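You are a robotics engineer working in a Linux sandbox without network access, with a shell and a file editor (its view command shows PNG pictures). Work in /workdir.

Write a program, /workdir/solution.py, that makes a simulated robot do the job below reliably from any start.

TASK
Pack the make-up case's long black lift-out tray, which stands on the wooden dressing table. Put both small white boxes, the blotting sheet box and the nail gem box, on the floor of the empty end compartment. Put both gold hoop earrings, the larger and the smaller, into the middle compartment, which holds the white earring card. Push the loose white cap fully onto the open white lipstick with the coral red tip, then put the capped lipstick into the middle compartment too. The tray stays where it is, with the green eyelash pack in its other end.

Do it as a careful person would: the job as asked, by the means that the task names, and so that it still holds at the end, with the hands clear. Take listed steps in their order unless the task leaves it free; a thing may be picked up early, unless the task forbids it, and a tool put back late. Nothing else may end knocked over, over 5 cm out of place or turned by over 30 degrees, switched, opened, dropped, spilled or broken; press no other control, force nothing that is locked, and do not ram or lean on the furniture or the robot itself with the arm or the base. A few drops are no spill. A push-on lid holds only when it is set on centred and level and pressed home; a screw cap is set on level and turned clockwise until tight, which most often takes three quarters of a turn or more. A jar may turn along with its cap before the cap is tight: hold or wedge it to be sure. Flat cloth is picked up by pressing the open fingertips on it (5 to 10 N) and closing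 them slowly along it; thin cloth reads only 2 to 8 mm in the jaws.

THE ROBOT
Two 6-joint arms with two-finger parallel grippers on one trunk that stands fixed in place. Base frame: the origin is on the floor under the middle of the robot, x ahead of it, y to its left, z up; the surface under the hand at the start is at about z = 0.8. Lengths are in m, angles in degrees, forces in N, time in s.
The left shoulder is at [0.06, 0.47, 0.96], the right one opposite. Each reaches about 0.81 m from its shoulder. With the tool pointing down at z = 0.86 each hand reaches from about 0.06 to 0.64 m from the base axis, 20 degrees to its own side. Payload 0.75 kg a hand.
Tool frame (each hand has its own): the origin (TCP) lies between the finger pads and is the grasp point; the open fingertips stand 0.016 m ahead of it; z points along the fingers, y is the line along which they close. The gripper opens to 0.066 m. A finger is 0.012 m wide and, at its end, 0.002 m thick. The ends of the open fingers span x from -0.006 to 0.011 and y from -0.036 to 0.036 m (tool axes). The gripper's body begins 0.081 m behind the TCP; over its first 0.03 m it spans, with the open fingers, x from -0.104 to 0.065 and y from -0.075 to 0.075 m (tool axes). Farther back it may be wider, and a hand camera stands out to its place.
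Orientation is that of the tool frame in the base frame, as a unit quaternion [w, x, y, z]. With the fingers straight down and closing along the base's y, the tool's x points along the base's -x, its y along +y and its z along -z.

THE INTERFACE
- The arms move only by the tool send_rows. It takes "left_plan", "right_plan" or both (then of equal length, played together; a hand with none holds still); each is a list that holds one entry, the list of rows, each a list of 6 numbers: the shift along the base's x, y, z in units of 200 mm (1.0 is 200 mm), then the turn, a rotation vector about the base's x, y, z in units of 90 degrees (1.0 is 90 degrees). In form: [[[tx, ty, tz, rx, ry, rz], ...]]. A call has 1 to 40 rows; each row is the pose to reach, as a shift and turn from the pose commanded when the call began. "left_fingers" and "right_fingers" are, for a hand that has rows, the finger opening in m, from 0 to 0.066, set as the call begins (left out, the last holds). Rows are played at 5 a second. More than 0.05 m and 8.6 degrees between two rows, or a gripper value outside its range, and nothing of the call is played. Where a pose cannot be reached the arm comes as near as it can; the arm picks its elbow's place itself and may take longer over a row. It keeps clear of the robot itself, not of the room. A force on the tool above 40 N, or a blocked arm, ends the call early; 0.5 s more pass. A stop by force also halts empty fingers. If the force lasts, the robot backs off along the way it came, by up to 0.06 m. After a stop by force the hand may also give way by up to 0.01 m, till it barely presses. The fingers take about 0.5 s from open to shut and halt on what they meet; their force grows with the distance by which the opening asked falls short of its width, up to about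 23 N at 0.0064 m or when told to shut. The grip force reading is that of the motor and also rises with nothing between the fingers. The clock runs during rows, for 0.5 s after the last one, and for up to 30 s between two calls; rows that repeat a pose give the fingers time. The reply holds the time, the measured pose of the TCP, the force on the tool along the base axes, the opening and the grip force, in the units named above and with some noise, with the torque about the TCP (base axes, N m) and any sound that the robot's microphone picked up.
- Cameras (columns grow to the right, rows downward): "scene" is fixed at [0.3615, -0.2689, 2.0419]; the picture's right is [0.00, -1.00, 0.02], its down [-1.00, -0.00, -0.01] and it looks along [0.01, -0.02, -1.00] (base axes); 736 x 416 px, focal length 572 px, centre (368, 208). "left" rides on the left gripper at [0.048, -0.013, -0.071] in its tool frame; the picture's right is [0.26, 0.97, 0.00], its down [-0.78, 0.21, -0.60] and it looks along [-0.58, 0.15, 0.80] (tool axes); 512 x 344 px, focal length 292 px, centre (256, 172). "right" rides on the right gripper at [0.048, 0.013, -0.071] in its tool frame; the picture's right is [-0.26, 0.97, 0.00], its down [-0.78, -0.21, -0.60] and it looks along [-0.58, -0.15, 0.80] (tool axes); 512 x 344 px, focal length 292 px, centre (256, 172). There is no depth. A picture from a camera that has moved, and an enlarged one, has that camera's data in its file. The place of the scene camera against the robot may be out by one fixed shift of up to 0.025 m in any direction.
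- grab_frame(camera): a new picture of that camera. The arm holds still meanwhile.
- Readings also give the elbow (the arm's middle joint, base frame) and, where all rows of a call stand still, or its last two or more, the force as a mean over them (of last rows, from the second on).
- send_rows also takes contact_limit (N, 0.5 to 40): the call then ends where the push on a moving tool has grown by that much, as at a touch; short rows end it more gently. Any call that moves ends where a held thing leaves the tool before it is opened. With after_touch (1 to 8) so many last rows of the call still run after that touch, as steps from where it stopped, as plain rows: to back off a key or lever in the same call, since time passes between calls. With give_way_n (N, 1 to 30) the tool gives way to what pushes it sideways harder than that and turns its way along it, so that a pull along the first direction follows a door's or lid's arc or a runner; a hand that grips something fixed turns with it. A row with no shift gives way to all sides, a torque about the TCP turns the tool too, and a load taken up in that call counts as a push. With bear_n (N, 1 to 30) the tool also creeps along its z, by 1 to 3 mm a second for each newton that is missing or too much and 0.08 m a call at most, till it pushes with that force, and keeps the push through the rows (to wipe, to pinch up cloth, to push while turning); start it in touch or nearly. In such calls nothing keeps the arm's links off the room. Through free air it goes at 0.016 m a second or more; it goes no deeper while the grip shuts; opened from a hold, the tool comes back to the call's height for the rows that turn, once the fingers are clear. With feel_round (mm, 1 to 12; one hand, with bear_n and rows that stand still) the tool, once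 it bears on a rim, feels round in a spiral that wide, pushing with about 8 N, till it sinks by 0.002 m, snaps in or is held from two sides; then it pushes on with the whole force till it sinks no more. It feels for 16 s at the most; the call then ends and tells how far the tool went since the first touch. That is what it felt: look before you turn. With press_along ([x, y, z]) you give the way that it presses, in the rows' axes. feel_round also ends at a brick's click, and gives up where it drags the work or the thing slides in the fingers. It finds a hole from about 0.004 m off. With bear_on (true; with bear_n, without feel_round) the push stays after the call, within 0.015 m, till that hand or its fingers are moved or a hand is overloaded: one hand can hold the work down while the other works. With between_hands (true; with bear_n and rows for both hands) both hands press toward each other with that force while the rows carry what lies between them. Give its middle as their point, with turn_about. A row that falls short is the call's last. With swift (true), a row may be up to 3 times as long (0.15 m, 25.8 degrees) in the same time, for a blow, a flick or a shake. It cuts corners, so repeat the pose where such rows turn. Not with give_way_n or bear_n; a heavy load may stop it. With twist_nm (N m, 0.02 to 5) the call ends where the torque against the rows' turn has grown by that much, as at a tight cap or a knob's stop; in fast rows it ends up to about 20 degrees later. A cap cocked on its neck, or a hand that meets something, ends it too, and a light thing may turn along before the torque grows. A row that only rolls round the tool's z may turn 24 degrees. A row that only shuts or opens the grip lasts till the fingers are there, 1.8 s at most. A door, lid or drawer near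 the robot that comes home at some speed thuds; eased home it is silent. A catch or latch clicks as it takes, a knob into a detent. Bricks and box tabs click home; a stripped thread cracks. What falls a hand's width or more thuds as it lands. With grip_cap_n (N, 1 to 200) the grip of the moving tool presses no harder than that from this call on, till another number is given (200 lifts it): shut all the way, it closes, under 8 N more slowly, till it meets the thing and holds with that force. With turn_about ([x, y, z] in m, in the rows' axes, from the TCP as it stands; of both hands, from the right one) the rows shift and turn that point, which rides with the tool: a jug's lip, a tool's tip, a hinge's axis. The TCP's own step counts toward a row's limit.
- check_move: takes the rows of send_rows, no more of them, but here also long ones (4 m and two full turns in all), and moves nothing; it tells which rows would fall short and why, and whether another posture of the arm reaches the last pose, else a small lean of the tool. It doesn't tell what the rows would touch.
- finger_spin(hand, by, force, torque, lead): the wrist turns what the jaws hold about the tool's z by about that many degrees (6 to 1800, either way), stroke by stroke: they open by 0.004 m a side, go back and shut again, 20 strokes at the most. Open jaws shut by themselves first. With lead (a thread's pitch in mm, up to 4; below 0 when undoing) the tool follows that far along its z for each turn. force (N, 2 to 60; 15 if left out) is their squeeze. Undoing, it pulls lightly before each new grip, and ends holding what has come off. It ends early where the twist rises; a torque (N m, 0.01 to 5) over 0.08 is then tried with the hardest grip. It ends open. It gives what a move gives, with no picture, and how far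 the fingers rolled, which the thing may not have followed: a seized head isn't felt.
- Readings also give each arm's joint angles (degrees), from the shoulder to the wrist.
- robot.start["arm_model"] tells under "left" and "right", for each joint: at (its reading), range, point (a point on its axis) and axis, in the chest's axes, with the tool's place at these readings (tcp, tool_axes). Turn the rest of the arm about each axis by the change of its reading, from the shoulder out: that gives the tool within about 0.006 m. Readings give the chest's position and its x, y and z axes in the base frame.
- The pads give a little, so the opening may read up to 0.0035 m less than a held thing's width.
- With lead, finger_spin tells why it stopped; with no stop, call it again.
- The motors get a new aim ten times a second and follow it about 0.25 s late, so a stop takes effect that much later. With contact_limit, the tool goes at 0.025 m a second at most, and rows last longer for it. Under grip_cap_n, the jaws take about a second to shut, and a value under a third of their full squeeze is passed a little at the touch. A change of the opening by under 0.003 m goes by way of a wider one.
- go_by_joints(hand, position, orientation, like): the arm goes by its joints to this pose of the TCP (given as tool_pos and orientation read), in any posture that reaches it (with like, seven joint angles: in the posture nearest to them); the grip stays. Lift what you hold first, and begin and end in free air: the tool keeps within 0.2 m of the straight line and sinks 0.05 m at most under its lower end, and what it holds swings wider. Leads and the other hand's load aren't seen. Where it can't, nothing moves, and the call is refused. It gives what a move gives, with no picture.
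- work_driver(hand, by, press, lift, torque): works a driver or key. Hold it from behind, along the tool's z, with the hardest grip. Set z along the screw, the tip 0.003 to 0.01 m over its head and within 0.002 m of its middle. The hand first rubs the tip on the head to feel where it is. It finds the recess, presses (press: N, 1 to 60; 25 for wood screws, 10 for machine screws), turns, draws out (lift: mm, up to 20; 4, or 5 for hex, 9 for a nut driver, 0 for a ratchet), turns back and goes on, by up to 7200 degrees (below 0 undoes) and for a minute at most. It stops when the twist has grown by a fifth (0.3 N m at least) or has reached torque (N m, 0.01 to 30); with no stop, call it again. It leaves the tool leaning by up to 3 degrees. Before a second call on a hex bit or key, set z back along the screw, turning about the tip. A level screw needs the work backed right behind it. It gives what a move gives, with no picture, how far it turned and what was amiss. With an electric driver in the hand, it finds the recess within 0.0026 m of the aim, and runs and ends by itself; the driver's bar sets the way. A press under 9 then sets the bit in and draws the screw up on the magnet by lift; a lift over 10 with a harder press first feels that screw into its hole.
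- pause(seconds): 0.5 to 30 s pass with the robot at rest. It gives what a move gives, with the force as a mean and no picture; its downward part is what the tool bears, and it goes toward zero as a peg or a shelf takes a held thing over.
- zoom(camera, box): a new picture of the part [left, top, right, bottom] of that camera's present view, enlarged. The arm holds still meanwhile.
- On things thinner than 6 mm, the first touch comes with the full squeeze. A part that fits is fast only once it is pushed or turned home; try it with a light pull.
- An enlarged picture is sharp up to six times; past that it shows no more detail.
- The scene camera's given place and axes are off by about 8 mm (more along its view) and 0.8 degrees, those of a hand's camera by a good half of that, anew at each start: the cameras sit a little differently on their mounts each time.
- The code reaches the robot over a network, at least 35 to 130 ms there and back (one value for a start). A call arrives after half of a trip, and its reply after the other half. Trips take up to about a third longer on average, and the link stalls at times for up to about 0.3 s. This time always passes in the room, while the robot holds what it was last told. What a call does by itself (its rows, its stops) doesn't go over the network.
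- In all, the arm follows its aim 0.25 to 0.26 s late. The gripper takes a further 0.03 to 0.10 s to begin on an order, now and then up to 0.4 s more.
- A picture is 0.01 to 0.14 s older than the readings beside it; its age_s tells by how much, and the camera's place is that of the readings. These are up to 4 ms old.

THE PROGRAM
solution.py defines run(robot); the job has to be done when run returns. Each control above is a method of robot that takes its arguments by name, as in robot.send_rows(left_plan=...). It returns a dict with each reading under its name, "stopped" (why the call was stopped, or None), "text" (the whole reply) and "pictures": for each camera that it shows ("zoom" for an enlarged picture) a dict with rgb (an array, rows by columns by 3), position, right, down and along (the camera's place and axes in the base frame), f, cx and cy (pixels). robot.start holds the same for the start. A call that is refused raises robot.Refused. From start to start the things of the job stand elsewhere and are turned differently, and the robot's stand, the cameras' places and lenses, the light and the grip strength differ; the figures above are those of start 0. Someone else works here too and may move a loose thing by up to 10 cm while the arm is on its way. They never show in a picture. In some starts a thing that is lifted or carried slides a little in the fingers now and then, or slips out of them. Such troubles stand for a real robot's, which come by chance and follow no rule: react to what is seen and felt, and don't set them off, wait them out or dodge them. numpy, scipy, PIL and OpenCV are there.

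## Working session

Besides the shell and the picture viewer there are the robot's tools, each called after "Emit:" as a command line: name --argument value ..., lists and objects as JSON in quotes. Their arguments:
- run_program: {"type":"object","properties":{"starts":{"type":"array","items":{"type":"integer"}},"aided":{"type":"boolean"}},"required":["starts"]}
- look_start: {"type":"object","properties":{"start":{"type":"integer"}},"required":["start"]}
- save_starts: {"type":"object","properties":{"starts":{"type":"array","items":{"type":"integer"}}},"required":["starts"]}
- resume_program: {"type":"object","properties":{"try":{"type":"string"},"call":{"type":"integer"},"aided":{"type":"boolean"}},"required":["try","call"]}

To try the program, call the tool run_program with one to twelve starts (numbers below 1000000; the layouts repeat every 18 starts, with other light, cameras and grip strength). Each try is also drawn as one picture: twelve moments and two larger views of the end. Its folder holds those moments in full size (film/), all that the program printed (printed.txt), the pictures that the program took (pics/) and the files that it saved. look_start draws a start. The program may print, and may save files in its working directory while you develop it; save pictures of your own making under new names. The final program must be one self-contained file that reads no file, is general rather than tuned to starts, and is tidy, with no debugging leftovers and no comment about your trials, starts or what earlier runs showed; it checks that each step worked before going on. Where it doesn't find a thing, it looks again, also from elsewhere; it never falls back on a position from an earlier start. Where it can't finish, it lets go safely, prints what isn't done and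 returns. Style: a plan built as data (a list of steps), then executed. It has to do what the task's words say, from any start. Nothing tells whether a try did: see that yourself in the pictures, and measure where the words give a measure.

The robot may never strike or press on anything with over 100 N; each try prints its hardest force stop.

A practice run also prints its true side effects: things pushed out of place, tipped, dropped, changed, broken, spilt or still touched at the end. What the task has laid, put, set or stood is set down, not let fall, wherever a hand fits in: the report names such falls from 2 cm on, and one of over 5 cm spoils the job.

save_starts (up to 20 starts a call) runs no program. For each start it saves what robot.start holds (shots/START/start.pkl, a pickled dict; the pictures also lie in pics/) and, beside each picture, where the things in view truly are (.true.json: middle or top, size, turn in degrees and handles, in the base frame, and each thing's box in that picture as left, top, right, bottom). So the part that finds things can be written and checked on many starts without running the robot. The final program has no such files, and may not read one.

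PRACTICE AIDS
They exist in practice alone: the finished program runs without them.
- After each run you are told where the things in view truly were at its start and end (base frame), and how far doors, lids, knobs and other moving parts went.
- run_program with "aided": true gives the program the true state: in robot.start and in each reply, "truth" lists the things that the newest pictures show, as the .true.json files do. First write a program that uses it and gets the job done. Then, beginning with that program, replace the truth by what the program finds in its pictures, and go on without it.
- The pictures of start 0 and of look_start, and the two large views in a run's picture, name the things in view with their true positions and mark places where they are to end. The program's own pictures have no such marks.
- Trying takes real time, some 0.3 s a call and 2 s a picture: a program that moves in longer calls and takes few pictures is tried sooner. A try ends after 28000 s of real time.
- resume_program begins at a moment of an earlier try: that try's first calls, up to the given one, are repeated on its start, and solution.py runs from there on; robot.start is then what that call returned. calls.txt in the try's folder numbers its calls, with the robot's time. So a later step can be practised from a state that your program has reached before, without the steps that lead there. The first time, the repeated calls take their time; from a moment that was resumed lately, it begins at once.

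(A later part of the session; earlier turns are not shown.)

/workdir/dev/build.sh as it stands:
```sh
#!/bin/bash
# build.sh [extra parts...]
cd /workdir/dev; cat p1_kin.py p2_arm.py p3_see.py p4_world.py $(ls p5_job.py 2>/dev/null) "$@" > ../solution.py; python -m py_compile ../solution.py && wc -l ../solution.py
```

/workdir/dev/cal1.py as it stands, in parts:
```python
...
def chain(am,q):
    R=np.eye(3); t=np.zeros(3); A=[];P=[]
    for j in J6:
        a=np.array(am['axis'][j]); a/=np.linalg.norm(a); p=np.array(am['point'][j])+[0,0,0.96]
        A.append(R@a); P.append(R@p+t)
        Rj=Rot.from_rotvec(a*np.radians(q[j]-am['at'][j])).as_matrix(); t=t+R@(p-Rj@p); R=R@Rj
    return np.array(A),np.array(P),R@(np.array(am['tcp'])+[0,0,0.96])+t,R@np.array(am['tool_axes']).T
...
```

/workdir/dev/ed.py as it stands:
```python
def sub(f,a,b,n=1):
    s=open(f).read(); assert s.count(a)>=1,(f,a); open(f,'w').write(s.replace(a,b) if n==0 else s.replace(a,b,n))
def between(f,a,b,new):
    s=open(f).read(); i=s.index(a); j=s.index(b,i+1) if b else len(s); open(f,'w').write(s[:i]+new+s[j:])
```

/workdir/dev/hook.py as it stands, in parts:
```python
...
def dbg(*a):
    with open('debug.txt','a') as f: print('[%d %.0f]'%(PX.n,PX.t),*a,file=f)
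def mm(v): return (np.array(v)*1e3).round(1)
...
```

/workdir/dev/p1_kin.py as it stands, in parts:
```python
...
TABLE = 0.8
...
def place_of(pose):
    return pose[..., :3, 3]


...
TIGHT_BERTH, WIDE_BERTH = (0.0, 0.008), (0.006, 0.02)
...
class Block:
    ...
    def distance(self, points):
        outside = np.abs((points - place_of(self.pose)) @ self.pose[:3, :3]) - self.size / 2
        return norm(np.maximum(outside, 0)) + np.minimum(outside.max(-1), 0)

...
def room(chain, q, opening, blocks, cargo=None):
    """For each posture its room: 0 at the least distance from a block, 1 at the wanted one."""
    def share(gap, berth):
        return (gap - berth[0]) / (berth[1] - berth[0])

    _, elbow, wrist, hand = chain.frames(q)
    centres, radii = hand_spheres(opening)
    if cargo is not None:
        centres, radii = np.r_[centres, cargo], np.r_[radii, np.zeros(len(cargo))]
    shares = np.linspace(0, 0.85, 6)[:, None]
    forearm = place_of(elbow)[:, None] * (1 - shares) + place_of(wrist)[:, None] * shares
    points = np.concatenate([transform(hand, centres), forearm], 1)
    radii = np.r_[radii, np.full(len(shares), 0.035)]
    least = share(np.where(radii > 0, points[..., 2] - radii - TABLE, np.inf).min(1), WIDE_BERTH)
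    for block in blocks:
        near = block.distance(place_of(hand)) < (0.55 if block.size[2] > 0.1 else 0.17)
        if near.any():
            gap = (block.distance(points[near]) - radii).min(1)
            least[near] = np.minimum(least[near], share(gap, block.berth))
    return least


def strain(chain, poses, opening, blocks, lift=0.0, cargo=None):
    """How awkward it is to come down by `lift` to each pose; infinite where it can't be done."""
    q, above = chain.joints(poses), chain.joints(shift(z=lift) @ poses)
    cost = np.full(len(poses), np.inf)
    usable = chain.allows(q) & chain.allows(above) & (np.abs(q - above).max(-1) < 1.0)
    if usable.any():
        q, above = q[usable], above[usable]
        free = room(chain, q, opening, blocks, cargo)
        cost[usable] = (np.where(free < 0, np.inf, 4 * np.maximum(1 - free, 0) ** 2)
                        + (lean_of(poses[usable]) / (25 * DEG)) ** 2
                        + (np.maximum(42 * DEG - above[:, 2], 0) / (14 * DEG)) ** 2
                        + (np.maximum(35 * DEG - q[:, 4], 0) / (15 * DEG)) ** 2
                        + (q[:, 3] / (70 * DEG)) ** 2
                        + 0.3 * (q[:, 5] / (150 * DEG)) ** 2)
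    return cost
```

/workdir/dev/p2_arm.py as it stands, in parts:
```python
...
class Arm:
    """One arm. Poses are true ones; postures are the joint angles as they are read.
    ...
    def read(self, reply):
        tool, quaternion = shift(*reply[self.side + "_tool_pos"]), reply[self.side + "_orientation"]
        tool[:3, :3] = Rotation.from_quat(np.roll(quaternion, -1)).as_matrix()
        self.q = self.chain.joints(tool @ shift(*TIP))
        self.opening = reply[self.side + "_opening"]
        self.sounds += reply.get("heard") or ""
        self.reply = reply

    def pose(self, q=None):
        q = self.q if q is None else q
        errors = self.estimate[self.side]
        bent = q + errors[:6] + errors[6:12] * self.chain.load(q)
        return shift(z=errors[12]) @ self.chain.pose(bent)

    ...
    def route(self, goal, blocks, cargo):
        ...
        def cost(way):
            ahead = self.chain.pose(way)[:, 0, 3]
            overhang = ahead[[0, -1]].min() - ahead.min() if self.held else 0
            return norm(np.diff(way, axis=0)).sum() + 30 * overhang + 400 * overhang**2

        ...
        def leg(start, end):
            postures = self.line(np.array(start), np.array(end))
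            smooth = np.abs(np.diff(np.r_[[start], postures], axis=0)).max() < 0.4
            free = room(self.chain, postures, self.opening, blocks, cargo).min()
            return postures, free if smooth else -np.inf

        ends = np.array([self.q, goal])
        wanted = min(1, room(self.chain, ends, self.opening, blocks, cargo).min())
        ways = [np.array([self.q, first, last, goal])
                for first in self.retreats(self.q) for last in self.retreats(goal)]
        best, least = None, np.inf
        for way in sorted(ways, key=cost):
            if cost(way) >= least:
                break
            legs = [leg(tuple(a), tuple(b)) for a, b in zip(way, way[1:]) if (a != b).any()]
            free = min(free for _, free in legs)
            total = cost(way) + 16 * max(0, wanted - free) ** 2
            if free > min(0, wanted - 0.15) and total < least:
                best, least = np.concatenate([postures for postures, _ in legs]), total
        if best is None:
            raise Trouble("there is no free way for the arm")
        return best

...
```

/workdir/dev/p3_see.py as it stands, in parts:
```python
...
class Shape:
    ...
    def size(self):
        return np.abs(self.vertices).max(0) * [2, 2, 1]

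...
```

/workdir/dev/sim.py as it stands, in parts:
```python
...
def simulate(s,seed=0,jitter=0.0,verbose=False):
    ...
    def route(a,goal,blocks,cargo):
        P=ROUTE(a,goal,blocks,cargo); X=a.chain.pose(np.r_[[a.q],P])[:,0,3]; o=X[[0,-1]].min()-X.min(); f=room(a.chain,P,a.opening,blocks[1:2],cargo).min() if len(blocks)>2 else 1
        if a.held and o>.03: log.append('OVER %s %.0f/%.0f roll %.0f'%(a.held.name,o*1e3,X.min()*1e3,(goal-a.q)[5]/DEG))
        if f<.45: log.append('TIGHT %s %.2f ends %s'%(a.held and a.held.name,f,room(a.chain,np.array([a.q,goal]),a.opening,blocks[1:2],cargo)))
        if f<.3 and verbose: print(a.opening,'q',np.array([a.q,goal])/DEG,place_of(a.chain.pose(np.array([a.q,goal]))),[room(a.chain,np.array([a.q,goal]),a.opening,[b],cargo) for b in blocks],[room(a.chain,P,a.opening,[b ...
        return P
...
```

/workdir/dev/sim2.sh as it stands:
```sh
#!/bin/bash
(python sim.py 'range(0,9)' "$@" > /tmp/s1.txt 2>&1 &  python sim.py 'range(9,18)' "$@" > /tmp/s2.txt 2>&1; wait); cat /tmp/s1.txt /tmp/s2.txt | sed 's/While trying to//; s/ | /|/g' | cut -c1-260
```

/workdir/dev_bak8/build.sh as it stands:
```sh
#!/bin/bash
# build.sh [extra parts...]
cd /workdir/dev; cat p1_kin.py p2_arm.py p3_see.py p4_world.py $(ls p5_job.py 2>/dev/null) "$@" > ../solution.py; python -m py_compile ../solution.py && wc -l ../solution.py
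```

```bash
cd /workdir/dev; cat > /tmp/e5.py <<'E'
from ed import sub
sub('p1_kin.py','''    """For each posture its room: 0 at the least distance from a block, 1 at the wanted one."""
    def share(gap, berth):
        return (gap - berth[0]) / (berth[1] - berth[0])
''','''    """Each posture's room to each block and to the table: 0 is the least, 1 all that is wanted."""
    def share(gap, berth):
        return np.minimum((gap - berth[0]) / (berth[1] - berth[0]), 1)
''')
sub('p1_kin.py','''    least = share(np.where(radii > 0, points[..., 2] - radii - TABLE, np.inf).min(1), WIDE_BERTH)
    for block in blocks:
        near = block.distance(place_of(hand)) < (0.55 if block.size[2] > 0.1 else 0.17)
        if near.any():
            gap = (block.distance(points[near]) - radii).min(1)
            least[near] = np.minimum(least[near], share(gap, block.berth))
    return least
''','''    rooms = np.ones((len(q), len(blocks) + 1))
    rooms[:, -1] = share((points[..., 2] - radii - TABLE)[:, radii > 0].min(1), WIDE_BERTH)
    for index, block in enumerate(blocks):
        near = block.distance(place_of(hand)) < (0.55 if block.size[2] > 0.1 else 0.17)
        rooms[near, index] = share((block.distance(points[near]) - radii).min(1), block.berth)
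    return rooms
''')
sub('p1_kin.py','''        free = room(chain, q, opening, blocks, cargo)
        cost[usable] = (np.where(free < 0, np.inf, 4 * np.maximum(1 - free, 0) ** 2)''','''        free = room(chain, q, opening, blocks, cargo).min(1)
        cost[usable] = (np.where(free < 0, np.inf, 4 * (1 - free) ** 2)''')
sub('p2_arm.py','''            free = room(self.chain, postures, self.opening, blocks, cargo).min()
            return postures, free if smooth else -np.inf

        ends = np.array([self.q, goal])
        wanted = min(1, room(self.chain, ends, self.opening, blocks, cargo).min())
''','''            free = room(self.chain, postures, self.opening, blocks, cargo).min(0)
            return postures, np.where(smooth, free, -np.inf)

        wanted = room(self.chain, np.array([self.q, goal]), self.opening, blocks, cargo).min(0)
''')
sub('p2_arm.py','''            free = min(free for _, free in legs)
            total = cost(way) + 16 * max(0, wanted - free) ** 2
            if free > min(0, wanted - 0.15) and total < least:
''','''            free = np.min([free for _, free in legs], 0)
            total = cost(way) + 16 * max(0, (wanted - free).max()) ** 2
            if np.all(free > np.minimum(0, wanted - 0.15)) and total < least:
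''')
s=open('sim.py').read()
s=s.replace("blocks[1:2],cargo).min() if","blocks[1:2],cargo)[:,0].min() if").replace("a.opening,blocks[1:2],cargo)))","a.opening,blocks[1:2],cargo)[:,0]))")
s=s.replace("        if a.held and o>.03:","        g=room(a.chain,P,a.opening,blocks,cargo).min(0)\n        if g.min()<0 and verbose: log.append('NEG %s %s'%(a.held and a.held.name,g))\n        if a.held and o>.03:")
s='\n'.join(l for l in s.split('\n') if 'if f<.3 and verbose' not in l)
open('sim.py','w').write(s)
E
PYTHONPATH=. python /tmp/e5.py; grep -n 'room(' p*.py; ./sim2.sh '[0]' 0 v
```

```text
p1_kin.py:254:def room(chain, q, opening, blocks, cargo=None):
p1_kin.py:282:        free = room(chain, q, opening, blocks, cargo).min(1)
p2_arm.py:252:            free = room(self.chain, postures, self.opening, blocks, cargo).min(0)
p2_arm.py:255:        wanted = room(self.chain, np.array([self.q, goal]), self.opening, blocks, cargo).min(0)
0 0 OK t=260 cpu 13 ready r|r0|r15|r15|r5|r0|OVER second hoop 42/385 roll -209|r5|r0|NEG lipstick [ 1.    0.92  1.    1.   -1.5   1.  ]
1 0 OK t=274 cpu 13 ready lr|l0|l0|l0|l0|r0|r5|r0
2 0 OK t=279 cpu 14 ready lr|l0|l0|l10|l5|r0|r5|r15
3 0 OK t=344 cpu 15 ready lr|l5|l0|l5|l5|r20|l5|r0| put the capped lipstick into the middle compartment: the hand can't bring the lipstick to its place.|r20
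4 0 OK t=266 cpu 12 ready lr|l10|l0|l30|r10|r15|TIGHT second hoop 0.41 ends [1.   0.57]|TIGHT second hoop 0.40 ends [0.57 0.79]|r15|r0|NEG lipstick [ 1.   1.   1.   1.  -1.5  1. ]
5 0 OK t=264 cpu 11 NEG None [ 1.    0.32  1.    1.    1.   -0.23  1.  ]|TIGHT None 0.32 ends [0.09 1.  ]|ready lr|l0|l0|l25|r5|r5|r0|r0
6 0 OK t=346 cpu 12 ready lr|l10|r0|l10|r0|l15|r5|r0|r5|r10|NEG lipstick [ 1.    1.    1.    1.   -1.58  1.  ]
7 0 OK t=269 cpu 10 ready l|l0|l0|l5|l5|l25|TIGHT None 0.43 ends [0.69 0.52]|l5|l0|NEG lipstick [ 1.    1.    1.    1.   -1.64  1.  ]
8 0 OK t=264 cpu 10 ready lr|l10|l0|l30|r5|r10|TIGHT second hoop 0.44 ends [0.56 1.  ]|r0|TIGHT None 0.44 ends [1.   0.49]|r0
9 0 OK t=334 cpu 16 NEG None [ 1.    0.57  1.    1.    1.   -0.02  1.  ]|ready lr|l5|r0|l5|r0|l0|r5|r0|r5|r0
10 0 OK t=284 cpu 13 ready lr|l0|l0|l20|r5|r0|r5|r25|NEG lipstick [ 1.    0.92  1.    1.   -1.64  1.  ]
11 0 OK t=284 cpu 12 ready lr|l0|l0|l25|TIGHT first hoop 0.22 ends [1.   0.29]|l20|r0|r5|r0
12 0 OK t=302 cpu 12 ready lr|l5|l0|l25|r5|r15|r5|r0|NEG lipstick [ 1.    1.    1.    1.   -1.61  1.  ]
13 0 OK t=269 cpu 11 ready lr|l0|l0|l25|r5|r0|r5|r0|NEG lipstick [ 1.    1.    1.    1.   -1.71  1.  ]
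14 0 OK t=273 cpu 11 ready lr|l0|l0|l15|l10|r5|r5|r10|NEG lipstick [ 1.    0.93  1.    1.   -1.64  1.  ]
15 0 OK t=272 cpu 10 NEG None [ 1.    0.35  1.    1.    1.   -0.21  1.  ]|TIGHT None 0.35 ends [-0.41  1.  ]|ready lr|l5|l0|l25|l5|r0|r10|r0|NEG lipstick [ 1.    1.    1.    1.   -1.72  1.  ]
16 0 OK t=320 cpu 13 ready lr|l5|r0|l5|r0|l0|r5|r0|r5|r10
17 0 OK t=291 cpu 12 ready lr|l10|l5|l30|r5|r10|r5|r0|NEG lipstick [ 1.    1.    1.    1.   -1.56  1.  ]
```

```bash
cd /workdir/dev; ./sim2.sh '[1,2]' 0.1 | sed -E 's/\|[lr][0-9]+//g; s/cpu [0-9]+ //; s/ ends \[[^]]*\]//g; s/ready [lr]+//' | cut -c1-200; cat >> hook2.py <<'E'
_ro=Arm.route
def route(a,goal,blocks,cargo):
    P=_ro(a,goal,blocks,cargo); X=a.chain.pose(np.r_[[a.q],P])[:,0,3]; o=X[[0,-1]].min()-X.min()
    if a.held and o>.03: dbg('  OVER',a.held.name,mm([o,X.min()]))
    return P
Arm.route=route
E
./build.sh hook.py hook2.py
```

```text
0 1 OK t=267 moved first hoop to [ 0.71 -0.23]||OVER second hoop 42/385 roll -209
0 2 OK t=264 moved lipstick to [ 0.48 -0.77]||OVER first hoop 44/384 roll -135
1 1 OK t=277 moved first hoop to [0.62 0.24]|
1 2 OK t=293 moved lipstick to [ 0.41 -0.33]|
2 1 OK t=276 moved first hoop to [0.57 0.21]|
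2 2 OK t=288 moved lipstick to [ 0.41 -0.15]|
3 1 OK t=341 moved first hoop to [0.68 0.3 ]|| put the capped lipstick into the middle compartment: the hand can't bring the lipstick to its place.
3 2 OK t=354 moved lipstick to [ 0.49 -0.33]|| put the capped lipstick into the middle compartment: the hand can't bring the lipstick to its place.
4 1 OK t=263 moved first hoop to [0.67 0.11]||TIGHT first hoop 0.01|TIGHT second hoop 0.41|TIGHT second hoop 0.40
4 2 OK t=279 moved lipstick to [ 0.26 -0.15]||TIGHT first hoop 0.41|TIGHT first hoop 0.40
5 1 OK t=266 moved first hoop to [0.57 0.1 ]|TIGHT None 0.32|
5 2 OK t=278 moved lipstick to [ 0.38 -0.44]|TIGHT None 0.32|
6 1 OK t=338 moved first hoop to [0.62 0.12]||TIGHT first hoop 0.45
6 2 OK t=349 moved lipstick to [ 0.49 -0.35]||OVER lipstick 50/307 roll -69
7 1 OK t=274 moved first hoop to [0.65 0.67]||TIGHT None 0.43
7 2 OK t=257 moved lipstick to [0.48 0.16]|
8 1 OK t=269 moved first hoop to [0.67 0.09]||TIGHT first hoop 0.11|TIGHT second hoop 0.44|TIGHT None 0.44
8 2 OK t=278 moved lipstick to [ 0.42 -0.38]|
9 1 OK t=335 moved first hoop to [0.53 0.23]|
9 2 OK t=344 moved lipstick to [ 0.43 -0.42]|
10 1 OK t=284 moved first hoop to [0.62 0.13]|
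10 2 OK t=293 moved lipstick to [ 0.4  -0.22]|
11 1 OK t=272 moved first hoop to [0.68 0.16]||TIGHT first hoop 0.23
11 2 OK t=295 moved lipstick to [ 0.47 -0.44]||TIGHT second hoop 0.22
12 1 OK t=285 moved first hoop to [0.62 0.11]|
12 2 OK t=310 moved lipstick to [ 0.4  -0.44]|
13 1 OK t=268 moved first hoop to [0.59 0.05]|
13 2 OK t=278 moved lipstick to [ 0.3  -0.41]|
14 1 OK t=287 moved first hoop to [0.62 0.16]|
14 2 OK t=282 moved lipstick to [ 0.56 -0.32]|
15 1 OK t=277 moved first hoop to [0.66 0.1 ]|TIGHT None 0.35|
15 2 OK t=288 moved lipstick to [ 0.41 -0.44]|TIGHT None 0.35|
16 1 OK t=320 moved first hoop to [0.55 0.25]|
16 2 OK t=334 moved lipstick to [ 0.48 -0.3 ]|
17 1 OK t=276 moved first hoop to [0.61 0.06]||TIGHT first hoop 0.25
17 2 OK t=303 moved lipstick to [ 0.39 -0.45]|
2080 ../solution.py
```

Emit:
run_program --starts '[35,25,22,23,110,123,46]' --aided true

```text
start 35: the program ran to its end; ended at 478 s after 315 calls; force stops 0; side effects: none; picture: runs/041_start35/film.png
truly, at the start (base frame, m): blotting sheet box middle [0.258, 0.141, 0.811], turned -180.0 degrees; lift-out tray card compartment top [0.358, -0.024, 0.803], turned -91.0 degrees; nail gem box middle [0.384, 0.14, 0.811], turned -16.0 degrees; hoop earring middle [0.492, -0.526, 0.802], turned -76.0 degrees; lift-out tray jewellery compartment top [0.356, -0.143, 0.803], turned -91.0 degrees; hoop earring middle [0.513, 0.022, 0.802], turned -126.0 degrees; lipstick middle [0.309, -0.39, 0.833], turned -76.0 degrees; lift-out tray middle [0.356, -0.143, 0.826], turned -91.0 degrees; make-up case left latch middle [0.532, -0.184, 1.267], turned to -0.0 degrees (shut 0.0, open 120.0); eyeshadow palette lid middle [0.606, -0.242, 1.052], turned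 to -0.0 degrees (shut 0.0, open 120.0); earring card middle [0.384, -0.143, 0.803], turned -77.0 degrees; lipstick cap middle [0.27, -0.35, 0.823], turned -90.0 degrees; false eyelash pack middle [0.354, -0.262, 0.812], turned -89.0 degrees; make-up case plain lid middle [0.672, -0.279, 1.139], turned to -0.0 degrees (shut 0.0, open 92.0); bronzer compact lid middle [0.54, 0.15, 0.813], turned to -0.0 degrees (shut 0.0, open 120.0); make-up case upper plain-side tray middle [0.672, -0.243, 1.045], slid to 0.0 (shut 0.0, open 0.115)
truly, at the end (base frame, m): blotting sheet box middle [0.338, -0.022, 0.814], turned 90.0 degrees; lift-out tray card compartment top [0.357, -0.023, 0.803], turned -91.0 degrees; nail gem box middle [0.401, -0.02, 0.814], turned -91.0 degrees; hoop earring middle [0.377, -0.153, 0.808], turned 30.0 degrees; lift-out tray jewellery compartment top [0.356, -0.142, 0.803], turned -91.0 degrees; hoop earring middle [0.38, -0.13, 0.805], turned -139.0 degrees; lipstick middle [0.316, -0.165, 0.836], turned -62.0 degrees; lipstick cap middle [0.316, -0.165, 0.853], turned -91.0 degrees; lift-out tray middle [0.356, -0.142, 0.826], turned -91.0 degrees; false eyelash pack middle [0.354, -0.262, 0.812], turned -89.0 degrees; earring card middle [0.383, -0.143, 0.803], turned -77.0 degrees
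truly, parts that move: make-up case left latch turns from 0 (shut) to 120 (open) degrees: -0 at the start, -0 to -0 on the way, -0 at the end; eyeshadow palette lid turns from 0 (shut) to 120 (open) degrees: -0 at the start, -0 to -0 on the way, -0 at the end; make-up case plain lid turns from 0 (shut) to 92 (open) degrees: -0 at the start, -0 to -0 on the way, -0 at the end; bronzer compact lid turns from 0 (shut) to 120 (open) degrees: -0 at the start, -0 to -0 on the way, -0 at the end; make-up case upper plain-side tray slides from 0 (shut) to 115 (open) mm: 0 at the start, 0 to 0 on the way, 0 at the end; make-up case handle lid turns from 0 (shut) to 92 (open) degrees: -0 at the start, -0 to -0 on the way, -0 at the end
The tray is packed.

start 25: the program ran to its end; ended at 404 s after 273 calls; force stops 0; side effects: none; picture: runs/041_start25/film.png
truly, at the start (base frame, m): blotting sheet box middle [0.376, 0.755, 0.811], turned -16.0 degrees; lift-out tray card compartment top [0.332, 0.393, 0.803], turned 91.0 degrees; nail gem box middle [0.451, 0.847, 0.811], turned 170.0 degrees; hoop earring middle [0.609, 0.208, 0.802], turned -53.0 degrees; lift-out tray jewellery compartment top [0.331, 0.512, 0.803], turned 91.0 degrees; hoop earring middle [0.559, 0.633, 0.802], turned -94.0 degrees; lipstick middle [0.392, 0.213, 0.833], turned -6.0 degrees; make-up case left latch middle [0.582, 0.416, 1.267], turned to -0.0 degrees (shut 0.0, open 120.0); lipstick cap middle [0.32, 0.25, 0.823], turned -90.0 degrees; lift-out tray middle [0.331, 0.512, 0.826], turned 91.0 degrees; earring card middle [0.303, 0.512, 0.803], turned 105.0 degrees; make-up case handle lid middle [0.722, 0.518, 1.14], turned to -0.0 degrees (shut 0.0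, open 92.0); make-up case upper handle-side tray middle [0.722, 0.482, 1.045], slid to 0.0 (shut 0.0, open 0.115); make-up case plain lid middle [0.722, 0.321, 1.139], turned to -0.0 degrees (shut 0.0, open 92.0); false eyelash pack middle [0.33, 0.631, 0.812], turned 93.0 degrees; make-up case upper plain-side tray middle [0.722, 0.357, 1.045], slid to 0.0 (shut 0.0, open 0.115)
truly, at the end (base frame, m): blotting sheet box middle [0.311, 0.395, 0.814], turned -90.0 degrees; lift-out tray card compartment top [0.332, 0.393, 0.803], turned 91.0 degrees; nail gem box middle [0.375, 0.396, 0.814], turned 91.0 degrees; hoop earring middle [0.306, 0.526, 0.805], turned -104.0 degrees; lift-out tray jewellery compartment top [0.33, 0.512, 0.803], turned 91.0 degrees; hoop earring middle [0.307, 0.503, 0.808], turned -179.0 degrees; lipstick middle [0.369, 0.492, 0.836], turned 24.0 degrees
truly, parts that move: make-up case left latch turns from 0 (shut) to 120 (open) degrees: -0 at the start, -0 to -0 on the way, -0 at the end; make-up case handle lid turns from 0 (shut) to 92 (open) degrees: -0 at the start, -0 to -0 on the way, -0 at the end; make-up case upper handle-side tray slides from 0 (shut) to 115 (open) mm: 0 at the start, 0 to 0 on the way, 0 at the end; make-up case plain lid turns from 0 (shut) to 92 (open) degrees: -0 at the start, -0 to -0 on the way, -0 at the end; make-up case upper plain-side tray slides from 0 (shut) to 115 (open) mm: 0 at the start, 0 to 0 on the way, 0 at the end; bronzer compact lid turns from 0 (shut) to 120 (open) degrees: -0 at the start, -0 to -0 on the way, -0 at the end
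The tray is packed.

start 22: the program ran to its end; ended at 489 s after 328 calls; force stops 0; side effects: none; picture: runs/041_start22/film.png
truly, at the start (base frame, m): blotting sheet box middle [0.255, 0.349, 0.811], turned 119.0 degrees; lift-out tray card compartment top [0.345, 0.058, 0.803], turned -82.0 degrees; nail gem box middle [0.341, 0.223, 0.811], turned 12.0 degrees; hoop earring middle [0.466, -0.424, 0.802], turned 179.0 degrees; lift-out tray jewellery compartment top [0.362, -0.06, 0.803], turned -82.0 degrees; hoop earring middle [0.579, 0.069, 0.802], turned -163.0 degrees; lipstick middle [0.231, -0.251, 0.833], turned 147.0 degrees; make-up case left latch middle [0.532, -0.134, 1.267], turned to -0.0 degrees (shut 0.0, open 120.0); false eyelash pack middle [0.379, -0.178, 0.812], turned -80.0 degrees; lipstick cap middle [0.27, -0.3, 0.823], turned -90.0 degrees; lift-out tray middle [0.362, -0.06, 0.826], turned -82.0 degrees; earring card middle [0.39, -0.056, 0.803], turned -68.0 degrees; make-up case upper plain-side tray middle [0.672, -0.193, 1.045], slid to 0.0 (shut 0.0, open 0.115); make-up case plain lid middle [0.672, -0.229, 1.139], turned to -0.0 degrees (shut 0.0, open 92.0); bronzer compact lid middle [0.54, 0.2, 0.813], turned to -0.0 degrees (shut 0.0, open 120.0); bronzer compact middle [0.54, 0.2, 0.804], turned -90.0 degrees
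truly, at the end (base frame, m): blotting sheet box middle [0.323, 0.057, 0.814], turned 99.0 degrees; lift-out tray card compartment top [0.343, 0.058, 0.803], turned -81.0 degrees; nail gem box middle [0.386, 0.063, 0.814], turned -81.0 degrees; hoop earring middle [0.392, -0.067, 0.805], turned -98.0 degrees; lift-out tray jewellery compartment top [0.36, -0.06, 0.803], turned -81.0 degrees; hoop earring middle [0.383, -0.046, 0.808], turned 158.0 degrees; lipstick middle [0.325, -0.09, 0.836], turned 141.0 degrees; lipstick cap middle [0.325, -0.09, 0.853], turned -80.0 degrees; false eyelash pack middle [0.378, -0.177, 0.812], turned -79.0 degrees; lift-out tray middle [0.36, -0.06, 0.826], turned -81.0 degrees; earring card middle [0.389, -0.055, 0.803], turned -67.0 degrees
truly, parts that move: make-up case left latch turns from 0 (shut) to 120 (open) degrees: -0 at the start, -0 to -0 on the way, -0 at the end; make-up case upper plain-side tray slides from 0 (shut) to 115 (open) mm: 0 at the start, 0 to 0 on the way, 0 at the end; make-up case plain lid turns from 0 (shut) to 92 (open) degrees: -0 at the start, -0 to -0 on the way, -0 at the end; bronzer compact lid turns from 0 (shut) to 120 (open) degrees: -0 at the start, -0 to -0 on the way, -0 at the end; make-up case handle lid turns from 0 (shut) to 92 (open) degrees: -0 at the start, -0 to -0 on the way, -0 at the end; straightener arm turns from 0 (shut) to 7 (open) degrees: -0 at the start, -0 to -0 on the way, -0 at the end
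While trying to put the first hoop into the middle compartment: stopped in row 15 (right hand): the held thing left the tool; the commanded pose is now the measured one.
The tray is packed.

start 23: the program ran to its end; ended at 491 s after 330 calls; force stops 0; side effects: none; picture: runs/041_start23/film.png
truly, at the start (base frame, m): blotting sheet box middle [0.306, 0.246, 0.811], turned 115.0 degrees; lift-out tray card compartment top [0.35, 0.019, 0.803], turned -90.0 degrees; nail gem box middle [0.388, 0.141, 0.811], turned 106.0 degrees; hoop earring middle [0.443, -0.516, 0.802], turned -104.0 degrees; lift-out tray jewellery compartment top [0.35, -0.1, 0.803], turned -90.0 degrees; hoop earring middle [0.477, 0.06, 0.802], turned 86.0 degrees; lipstick middle [0.298, -0.389, 0.833], turned 104.0 degrees; lift-out tray middle [0.35, -0.1, 0.826], turned -90.0 degrees; earring card middle [0.378, -0.1, 0.803], turned -76.0 degrees; lipstick cap middle [0.27, -0.35, 0.823], turned -90.0 degrees; make-up case plain lid middle [0.672, -0.279, 1.139], turned to -0.0 degrees (shut 0.0, open 92.0); make-up case left latch middle [0.532, -0.184, 1.267], turned to -0.0 degrees (shut 0.0, open 120.0); make-up case upper plain-side tray middle [0.672, -0.243, 1.045], slid to 0.0 (shut 0.0, open 0.115); false eyelash pack middle [0.35, -0.219, 0.812], turned -88.0 degrees; bronzer compact lid middle [0.54, 0.15, 0.813], turned to -0.0 degrees (shut 0.0, open 120.0); bronzer compact middle [0.54, 0.15, 0.804], turned -90.0 degrees
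truly, at the end (base frame, m): blotting sheet box middle [0.392, 0.02, 0.814], turned 90.0 degrees; lift-out tray card compartment top [0.349, 0.019, 0.803], turned -90.0 degrees; nail gem box middle [0.329, 0.021, 0.814], turned 90.0 degrees; hoop earring middle [0.372, -0.085, 0.805], turned 34.0 degrees; lift-out tray jewellery compartment top [0.35, -0.1, 0.803], turned -90.0 degrees; hoop earring middle [0.372, -0.109, 0.808], turned 120.0 degrees; lipstick middle [0.311, -0.124, 0.836], turned 148.0 degrees; lipstick cap middle [0.311, -0.124, 0.853], turned -61.0 degrees; false eyelash pack middle [0.35, -0.219, 0.812], turned -88.0 degrees; lift-out tray middle [0.35, -0.1, 0.826], turned -90.0 degrees; earring card middle [0.377, -0.099, 0.803], turned -76.0 degrees
truly, parts that move: make-up case plain lid turns from 0 (shut) to 92 (open) degrees: -0 at the start, -0 to -0 on the way, -0 at the end; make-up case left latch turns from 0 (shut) to 120 (open) degrees: -0 at the start, -0 to -0 on the way, -0 at the end; make-up case upper plain-side tray slides from 0 (shut) to 115 (open) mm: 0 at the start, 0 to 0 on the way, 0 at the end; bronzer compact lid turns from 0 (shut) to 120 (open) degrees: -0 at the start, -0 to -0 on the way, -0 at the end; make-up case handle lid turns from 0 (shut) to 92 (open) degrees: -0 at the start, -0 to -0 on the way, -0 at the end; straightener arm turns from 0 (shut) to 7 (open) degrees: -0 at the start, -0 to -0 on the way, -0 at the end
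The tray is packed.

start 110: the program ran to its end; ended at 498 s after 330 calls; force stops 0; side effects: none; picture: runs/041_start110/film.png
truly, at the start (base frame, m): blotting sheet box middle [0.294, 0.343, 0.811], turned 87.0 degrees; lift-out tray card compartment top [0.34, 0.146, 0.803], turned -105.0 degrees; nail gem box middle [0.449, 0.287, 0.811], turned -118.0 degrees; hoop earring middle [0.536, -0.309, 0.802], turned 24.0 degrees; lift-out tray jewellery compartment top [0.31, 0.031, 0.803], turned -105.0 degrees; hoop earring middle [0.48, 0.169, 0.802], turned -111.0 degrees; lipstick middle [0.457, -0.236, 0.833], turned -107.0 degrees; false eyelash pack middle [0.28, -0.084, 0.812], turned -103.0 degrees; lipstick cap middle [0.27, -0.2, 0.823], turned -90.0 degrees; lift-out tray middle [0.31, 0.031, 0.826], turned -105.0 degrees; earring card middle [0.337, 0.024, 0.803], turned -91.0 degrees; make-up case left latch middle [0.532, -0.034, 1.267], turned to -0.0 degrees (shut 0.0, open 120.0); make-up case plain lid middle [0.672, -0.129, 1.139], turned to -0.0 degrees (shut 0.0, open 92.0); bronzer compact lid middle [0.54, 0.3, 0.813], turned to -0.0 degrees (shut 0.0, open 120.0); bronzer compact middle [0.54, 0.3, 0.804], turned -90.0 degrees; make-up case upper handle-side tray middle [0.672, 0.032, 1.045], slid to 0.0 (shut 0.0, open 0.115)
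truly, at the end (base frame, m): blotting sheet box middle [0.381, 0.133, 0.814], turned 75.0 degrees; lift-out tray card compartment top [0.34, 0.146, 0.803], turned -105.0 degrees; nail gem box middle [0.321, 0.15, 0.814], turned -105.0 degrees; hoop earring middle [0.333, 0.039, 0.805], turned 173.0 degrees; lift-out tray jewellery compartment top [0.31, 0.031, 0.803], turned -105.0 degrees; hoop earring middle [0.328, 0.013, 0.808], turned -124.0 degrees; lipstick middle [0.264, 0.016, 0.836], turned -61.0 degrees; lipstick cap middle [0.264, 0.016, 0.853], turned -146.0 degrees; false eyelash pack middle [0.28, -0.084, 0.812], turned -103.0 degrees; lift-out tray middle [0.31, 0.031, 0.826], turned -105.0 degrees; earring card middle [0.337, 0.024, 0.803], turned -90.0 degrees
truly, parts that move: make-up case left latch turns from 0 (shut) to 120 (open) degrees: -0 at the start, -0 to -0 on the way, -0 at the end; make-up case plain lid turns from 0 (shut) to 92 (open) degrees: -0 at the start, -0 to -0 on the way, -0 at the end; bronzer compact lid turns from 0 (shut) to 120 (open) degrees: -0 at the start, -0 to -0 on the way, -0 at the end; make-up case upper handle-side tray slides from 0 (shut) to 115 (open) mm: 0 at the start, 0 to 0 on the way, 0 at the end; make-up case handle lid turns from 0 (shut) to 92 (open) degrees: -0 at the start, -0 to -0 on the way, -0 at the end
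While trying to put the second hoop into the middle compartment: there is no free way for the arm.
The tray is packed.

start 123: the program ran to its end; ended at 517 s after 326 calls; force stops 0; side effects: none; picture: runs/041_start123/film.png
truly, at the start (base frame, m): blotting sheet box middle [0.259, 0.327, 0.811], turned -45.0 degrees; lift-out tray card compartment top [0.346, 0.155, 0.803], turned -103.0 degrees; nail gem box middle [0.419, 0.297, 0.811], turned -25.0 degrees; hoop earring middle [0.548, -0.359, 0.802], turned 146.0 degrees; lift-out tray jewellery compartment top [0.319, 0.039, 0.803], turned -103.0 degrees; hoop earring middle [0.564, 0.066, 0.802], turned -104.0 degrees; lipstick middle [0.326, -0.383, 0.833], turned 0.0 degrees; lift-out tray middle [0.319, 0.039, 0.826], turned -103.0 degrees; earring card middle [0.346, 0.033, 0.803], turned -89.0 degrees; lipstick cap middle [0.27, -0.3, 0.823], turned -90.0 degrees; false eyelash pack middle [0.292, -0.077, 0.812], turned -101.0 degrees; bronzer compact lid middle [0.54, 0.2, 0.813], turned to -0.0 degrees (shut 0.0, open 120.0); bronzer compact middle [0.54, 0.2, 0.804], turned -90.0 degrees; make-up case plain lid middle [0.672, -0.229, 1.139], turned to -0.0 degrees (shut 0.0, open 92.0); rinsing bowl middle [0.54, 0.34, 0.828], turned -90.0 degrees; brow gel cap middle [0.63, 0.191, 0.808], turned 90.0 degrees
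truly, at the end (base frame, m): blotting sheet box middle [0.388, 0.145, 0.814], turned -103.0 degrees; lift-out tray card compartment top [0.346, 0.155, 0.803], turned -103.0 degrees; nail gem box middle [0.327, 0.161, 0.814], turned -104.0 degrees; hoop earring middle [0.345, 0.047, 0.808], turned 44.0 degrees; lift-out tray jewellery compartment top [0.319, 0.039, 0.803], turned -103.0 degrees; hoop earring middle [0.338, 0.023, 0.805], turned 106.0 degrees; lipstick middle [0.277, 0.026, 0.836], turned 123.0 degrees; lipstick cap middle [0.277, 0.026, 0.853], turned 3.0 degrees; false eyelash pack middle [0.292, -0.077, 0.812], turned -101.0 degrees; lift-out tray middle [0.319, 0.039, 0.826], turned -103.0 degrees; earring card middle [0.346, 0.033, 0.803], turned -89.0 degrees
truly, parts that move: bronzer compact lid turns from 0 (shut) to 120 (open) degrees: -0 at the start, -0 to -0 on the way, -0 at the end; make-up case plain lid turns from 0 (shut) to 92 (open) degrees: -0 at the start, -0 to -0 on the way, -0 at the end; make-up case handle lid turns from 0 (shut) to 92 (open) degrees: -0 at the start, -0 to -0 on the way, -0 at the end; straightener arm turns from 0 (shut) to 7 (open) degrees: -0 at the start, -0 to -0 on the way, -0 at the end
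While trying to put the first hoop into the middle compartment: stopped in row 9 (left hand): the held thing left the tool; the commanded pose is now the measured one.
The tray is packed.

start 46: the program ran to its end; ended at 458 s after 322 calls; force stops 0; side effects: none; picture: runs/041_start46/film.png
truly, at the start (base frame, m): blotting sheet box middle [0.33, 0.244, 0.811], turned 31.0 degrees; lift-out tray card compartment top [0.36, 0.038, 0.803], turned -109.0 degrees; nail gem box middle [0.445, 0.191, 0.811], turned -100.0 degrees; hoop earring middle [0.507, -0.386, 0.802], turned -41.0 degrees; lift-out tray jewellery compartment top [0.321, -0.075, 0.803], turned -109.0 degrees; hoop earring middle [0.528, 0.091, 0.802], turned 47.0 degrees; lipstick middle [0.447, -0.303, 0.833], turned -148.0 degrees; lift-out tray middle [0.321, -0.075, 0.826], turned -109.0 degrees; lipstick cap middle [0.27, -0.3, 0.823], turned -90.0 degrees; earring card middle [0.347, -0.084, 0.803], turned -95.0 degrees; false eyelash pack middle [0.282, -0.188, 0.812], turned -107.0 degrees; make-up case left latch middle [0.532, -0.134, 1.267], turned to -0.0 degrees (shut 0.0, open 120.0); bronzer compact lid middle [0.54, 0.2, 0.813], turned to -0.0 degrees (shut 0.0, open 120.0); bronzer compact middle [0.54, 0.2, 0.804], turned -90.0 degrees; make-up case handle lid middle [0.672, -0.032, 1.14], turned to -0.0 degrees (shut 0.0, open 92.0); make-up case plain lid middle [0.672, -0.229, 1.139], turned to -0.0 degrees (shut 0.0, open 92.0)
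truly, at the end (base frame, m): blotting sheet box middle [0.399, 0.021, 0.814], turned 71.0 degrees; lift-out tray card compartment top [0.359, 0.038, 0.803], turned -109.0 degrees; nail gem box middle [0.34, 0.044, 0.814], turned -109.0 degrees; hoop earring middle [0.338, -0.093, 0.808], turned -153.0 degrees; lift-out tray jewellery compartment top [0.32, -0.075, 0.803], turned -109.0 degrees; hoop earring middle [0.347, -0.074, 0.805], turned 38.0 degrees; lipstick middle [0.275, -0.087, 0.836], turned -1.0 degrees; lipstick cap middle [0.275, -0.087, 0.853], turned -130.0 degrees; false eyelash pack middle [0.282, -0.187, 0.812], turned -107.0 degrees; lift-out tray middle [0.32, -0.075, 0.826], turned -109.0 degrees; earring card middle [0.347, -0.084, 0.803], turned -95.0 degrees
truly, parts that move: make-up case left latch turns from 0 (shut) to 120 (open) degrees: -0 at the start, -0 to -0 on the way, -0 at the end; bronzer compact lid turns from 0 (shut) to 120 (open) degrees: -0 at the start, -0 to -0 on the way, -0 at the end; make-up case handle lid turns from 0 (shut) to 92 (open) degrees: -0 at the start, -0 to -0 on the way, -0 at the end; make-up case plain lid turns from 0 (shut) to 92 (open) degrees: -0 at the start, -0 to -0 on the way, -0 at the end
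The tray is packed.
```

```bash
cd /workdir/runs; for d in 041_*; do echo $d; grep -hE 'CASE' $d/debug.txt | sed 's/scores.*//; s/.*->//' | tr '\n' ' '; echo; grep -hE 'CLEAR|OVER|cpu' $d/debug.txt | sed 's/np.True_/T/g' | cut -c1-200; done; grep -B14 -A12 -m1 'no free way' 041_start110/debug.txt | cut -c1-200;  grep -B9 -A3 -m1 'STOP' 041_start22/debug.txt | cut -c1-200; grep -B9 -A3 -m1 'STOP' 041_start123/debug.txt | cut -c1-200
```

```text
041_start110
 [680.1 -23.5] 1.7   [678.8 -25.9] 1.7   [674.4 -31.7] 0.6   [671.9 -39. ] 0.1   [672.8 -42.9] -0.8   [673.4 -40.4] -0.5   [674.4 -38. ] 0.1   [669.9 -38.3] -0.1   [672.3 -39.7] -0.4   [671.7 -39.1] -0.4  
[330 498] CLEARANCE {('left', False): (41, 0), ('right', False): (29, 2), ('left', T): (25, 233), ('right', T): (27, 289)}
[330 498] cpu 67.703392982
041_start123
 [ 677.  -126.1] -1.9   [ 661.4 -132.9] -1.8   [ 660.7 -137.5] -1.4   [ 661.7 -137.2] -1.4   [ 659.7 -132.8] 0.1   [ 658.6 -133.6] 0.2   [ 659.  -132.9] 0.5   [ 655.9 -138. ] 0.0   [ 666.4 -126.9] -0.1  
[326 516] CLEARANCE {('left', False): (43, 11), ('right', False): (24, 2), ('left', T): (29, 137), ('right', T): (31, 214)}
[326 516] cpu 88.285510659
041_start22
 [ 665.9 -113.6] 2.0   [ 665.5 -113.4] 1.5   [ 665.9 -115.3] 1.2   [ 669.1 -117.7] 0.8   [ 668.5 -119.6] 0.1   [ 672.6 -116.1] 0.3   [ 681.4 -106.2] 1.0   [ 681.  -111.3] 0.8   [ 667.6 -126.1] 0.8  
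[328 489] CLEARANCE {('left', False): (56, 21), ('right', False): (29, 37), ('left', T): (26, 218), ('right', T): (17, 177)}
[328 489] cpu 69.831159653
041_start23
 [ 665.2 -177.8] 0.6   [ 663.8 -173.7] 1.4   [ 663.3 -171.1] 2.1   [ 657.4 -158.7] 3.2   [ 656.4 -156.8] 3.4   [ 655.3 -153.2] 3.8   [ 655.2 -155.6] 3.7   [ 658.9 -167.5] 1.7   [ 665.7 -186.9] -0.6  
[330 491] CLEARANCE {('left', False): (50, 32), ('right', False): (-7, 2), ('right', T): (24, 178), ('left', T): (29, 223)}
[330 491] cpu 63.753887649999996
041_start25
 [720.4 443.1] -0.3   [722.7 415.9] 0.4   [723.2 414.7] 0.1   [720.8 416.8] 0.1   [720.  414.7] -0.4   [720.9 418.2] 0.1   [717.8 416.4] -0.9   [720.6 424.2] 0.7  
[273 404] CLEARANCE {('left', False): (65, 0), ('left', T): (27, 127)}
[273 404] cpu 53.634439109
041_start35
 [ 667.2 -199.3] -2.1   [ 672.7 -198. ] -3.0   [ 680.2 -206.2] -3.2   [ 682.8 -210.1] -3.4   [ 688.3 -220.1] -4.6   [ 688.9 -219.4] -4.6   [ 688.3 -217.5] -4.1   [ 685.9 -208.8] -3.2   [ 673.4 -177.9] -0.3  
[315 478] CLEARANCE {('left', False): (36, 31), ('right', False): (28, 2), ('right', T): (21, 219), ('left', T): (24, 172)}
[315 478] cpu 60.283461239
041_start46
 [668.9 -97.3] 2.8   [ 670.8 -142.4] 1.3   [ 670.2 -126.7] 0.9   [ 666.7 -129.6] -0.5   [ 669.  -131.4] -1.6   [ 669.1 -131.4] -1.7   [ 669.2 -130.5] -1.5   [ 670.5 -134.3] -2.0   [ 668.6 -124.1] -1.0   [ 668.4 -129. ] -1.3  
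[322 458] CLEARANCE {('left', False): (36, 0), ('right', False): (38, 2), ('right', T): (28, 263), ('left', T): (21, 157)}
[322 458] cpu 62.295398767
[188 300]   sightings second hoop left [('1.12/1.00', 484.0, 161.0, 800.0), ('0.36/1.00', 540.0, 289.0, 799.0)]
[188 300]   obs left second hoop OK 1.14/1.00 moved [-0.2  0.1 -0. ] at [484.3 160.9 800. ] err [ 4.3 -8.1 -1.3] tyaw -111 yaw -0 ttilt 0 lean 0
[188 300]   in second hoop False [-177.8  130.5    0. ] 105.1
[188 300]   in first hoop True [-11.5  23.3   3. ] 105.1
[188 300]   in second hoop False [-177.8  130.5    0. ] 105.1
[188 300]   choose second hoop ('left', 'lean 15', array([ -31.7 ,   46.84,   75.49,   -4.99,   43.16, -163.49]))
[188 300] pick_up second hoop 
[191 308]   obs left second hoop OK 1.16/1.00 moved [-0.6  0.2  0. ] at [483.8 161.1 800. ] err [ 3.8 -7.9 -1.3] tyaw -111 yaw -0 ttilt 0 lean 0
[192 309]     fingers 0.022 -> 0.0218 0.1 z 896.0
[194 311]   obs left second hoop OK 1.11/0.77 moved [ 0. -0. -0.] at [483.8 161.  800. ] err [ 3.8 -8.  -1.3] tyaw -111 yaw -0 ttilt 0 lean 0
[198 316]     lower [-0.1 -0.9  5.3] [-0.2  0.   0.2] z 802.3 F [-3.1, 1.2, 11.9]
[199 317]     fingers 0 -> 0.0037 33.2 z 802.7
[200 319]   hold second hoop 0.0022 err [ 4.4 -9.7  0.9] tyaw -118 yaw 135 ttilt 2 tilt 2 vs 0
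[200 319]   way [array([-180.4,   90. ,   95. ]), array([-59.5,  90. ,  95. ]), array([-59.5,  58. ,  51. ])]
[200 319] PRINT While trying to put the second hoop into the middle compartment: there is no free way for the arm.
[200 319] recover
[208 329]     lower [-0.1 -0.2  1.2] [-0.1 -0.4 -0.1] z 803.9 F [4.9, -2.0, 9.2]
[208 329] let_go left
[208 329]    RING before in tray [-180.6  128.5    2. ] tilt 0 tips [-201.3  149.3    3.9] open 0.0022 inhand [-2.9  0.1 -0.5]
[209 330]     fingers 0.014 -> 0.0144 0.6 z 802.3
[209 330]    RING fingers (0.014,) in tray [-180.6  128.5    2. ] tilt 0 tips [-200.7  148.5    2.3] open 0.0144 inhand [-2.1 -0.9 -1.8]
[211 334]     fingers 0.066 -> 0.0659 0.0 z 896.0
[211 334] === STEP put the first box into the end compartment
[211 334] search first box
[213 338]   sightings first box left [('0.96/0.78', 384.0, 127.0, 802.0)]
[213 338]   obs left first box OK 0.96/0.75 moved [-0.2 -0.  -0. ] at [383.8 126.8 803. ] err [ 2.8 -6.2  0. ] tyaw 75 yaw 75 ttilt 0 lean 0
[213 338]   in first box True [-118.9   42.2    3. ] -179.9
[136 213]   choose first hoop ('right', 'lean 15', array([11.1 , 44.32, 80.21, -1.07, 70.44, -3.41]))
[136 213] pick_up first hoop 
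[138 216]   obs right first hoop OK 0.84/1.00 moved [-0.3  0.7 -0.1] at [ 466.1 -421.9  800. ] err [ 0.1  2.1 -1.3] tyaw 179 yaw -0 ttilt 0 lean 0
[139 217]     fingers 0.022 -> 0.022 0.1 z 896.7
[141 219]   obs right first hoop OK 0.97/0.78 moved [-0.4  0.2 -0.1] at [ 465.6 -421.7  800. ] err [-0.4  2.3 -1.3] tyaw 179 yaw -0 ttilt 0 lean 0
[145 224]     lower [-0.5  0.3  3.5] [-0.1 -0.1  0.3] z 800.5 F [0.3, -1.2, 13.0]
[146 225]     fingers 0 -> 0.0033 27.7 z 800.3
[147 227]   hold first hoop 0.0033 err [0.6 1.8 0. ] tyaw 177 yaw 15 ttilt 0 tilt 0 vs 0
[147 227]   way [array([210.,  30.,  95.]), array([59.5, 58. , 95. ]), array([59.5, 58. , 51. ])]
[148 230] STOP stopped in row 15 (right hand): the held thing left the tool; the commanded pose is now the measured one
[148 230] PRINT While trying to put the first hoop into the middle compartment: stopped in row 15 (right hand): the held thing left the tool; the commanded pose is now the measured one.
[148 230] recover
[148 230]    RING before in tray [356.    7.9   2. ] tilt 0 tips [350.  -20.1 111.7] open 0.0 inhand [-18.5   0.1 109.6]
[136 218]   choose first hoop ('left', 'lean 25', array([ -33.55,   66.26,   40.51,  -23.75,   60.98, -114.14]))
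[136 218] pick_up first hoop 
[138 223]   obs left first hoop OK 1.03/0.78 moved [-0.3 -0.1 -0.1] at [560.8  67.4 800. ] err [-3.2  1.4 -1.3] tyaw -104 yaw -0 ttilt 0 lean 0
[139 224]     fingers 0.022 -> 0.022 0.2 z 897.0
[141 226]   obs left first hoop OK 1.25/0.64 moved [ 0.2  0.3 -0. ] at [561.1  67.7 800. ] err [-2.9  1.7 -1.3] tyaw -104 yaw -0 ttilt 0 lean 0
[145 231]     lower [0.  0.9 4.4] [ 0.  -0.2  0.1] z 802.5 F [-13.8, 10.0, 7.2]
[146 232]     fingers 0 -> 0.0023 32.9 z 802.5
[147 234]   hold first hoop 0.0023 err [-1.7  2.7 -1.2] tyaw -105 yaw 90 ttilt 0 tilt 0 vs 1
[147 234]   way [array([-81.1,  90. ,  95. ]), array([-59.5,  90. ,  95. ]), array([-59.5,  58. ,  51. ])]
[148 237] STOP stopped in row 9 (left hand): the held thing left the tool; the commanded pose is now the measured one
[148 237] PRINT While trying to put the first hoop into the middle compartment: stopped in row 9 (left hand): the held thing left the tool; the commanded pose is now the measured one.
[148 237] recover
[148 237]    RING before in tray [-77.8  84.8  28. ] tilt 64 tips [-96.6  67.4 100.7] open 0.0 inhand [-26.1   2.6  66.7]
```

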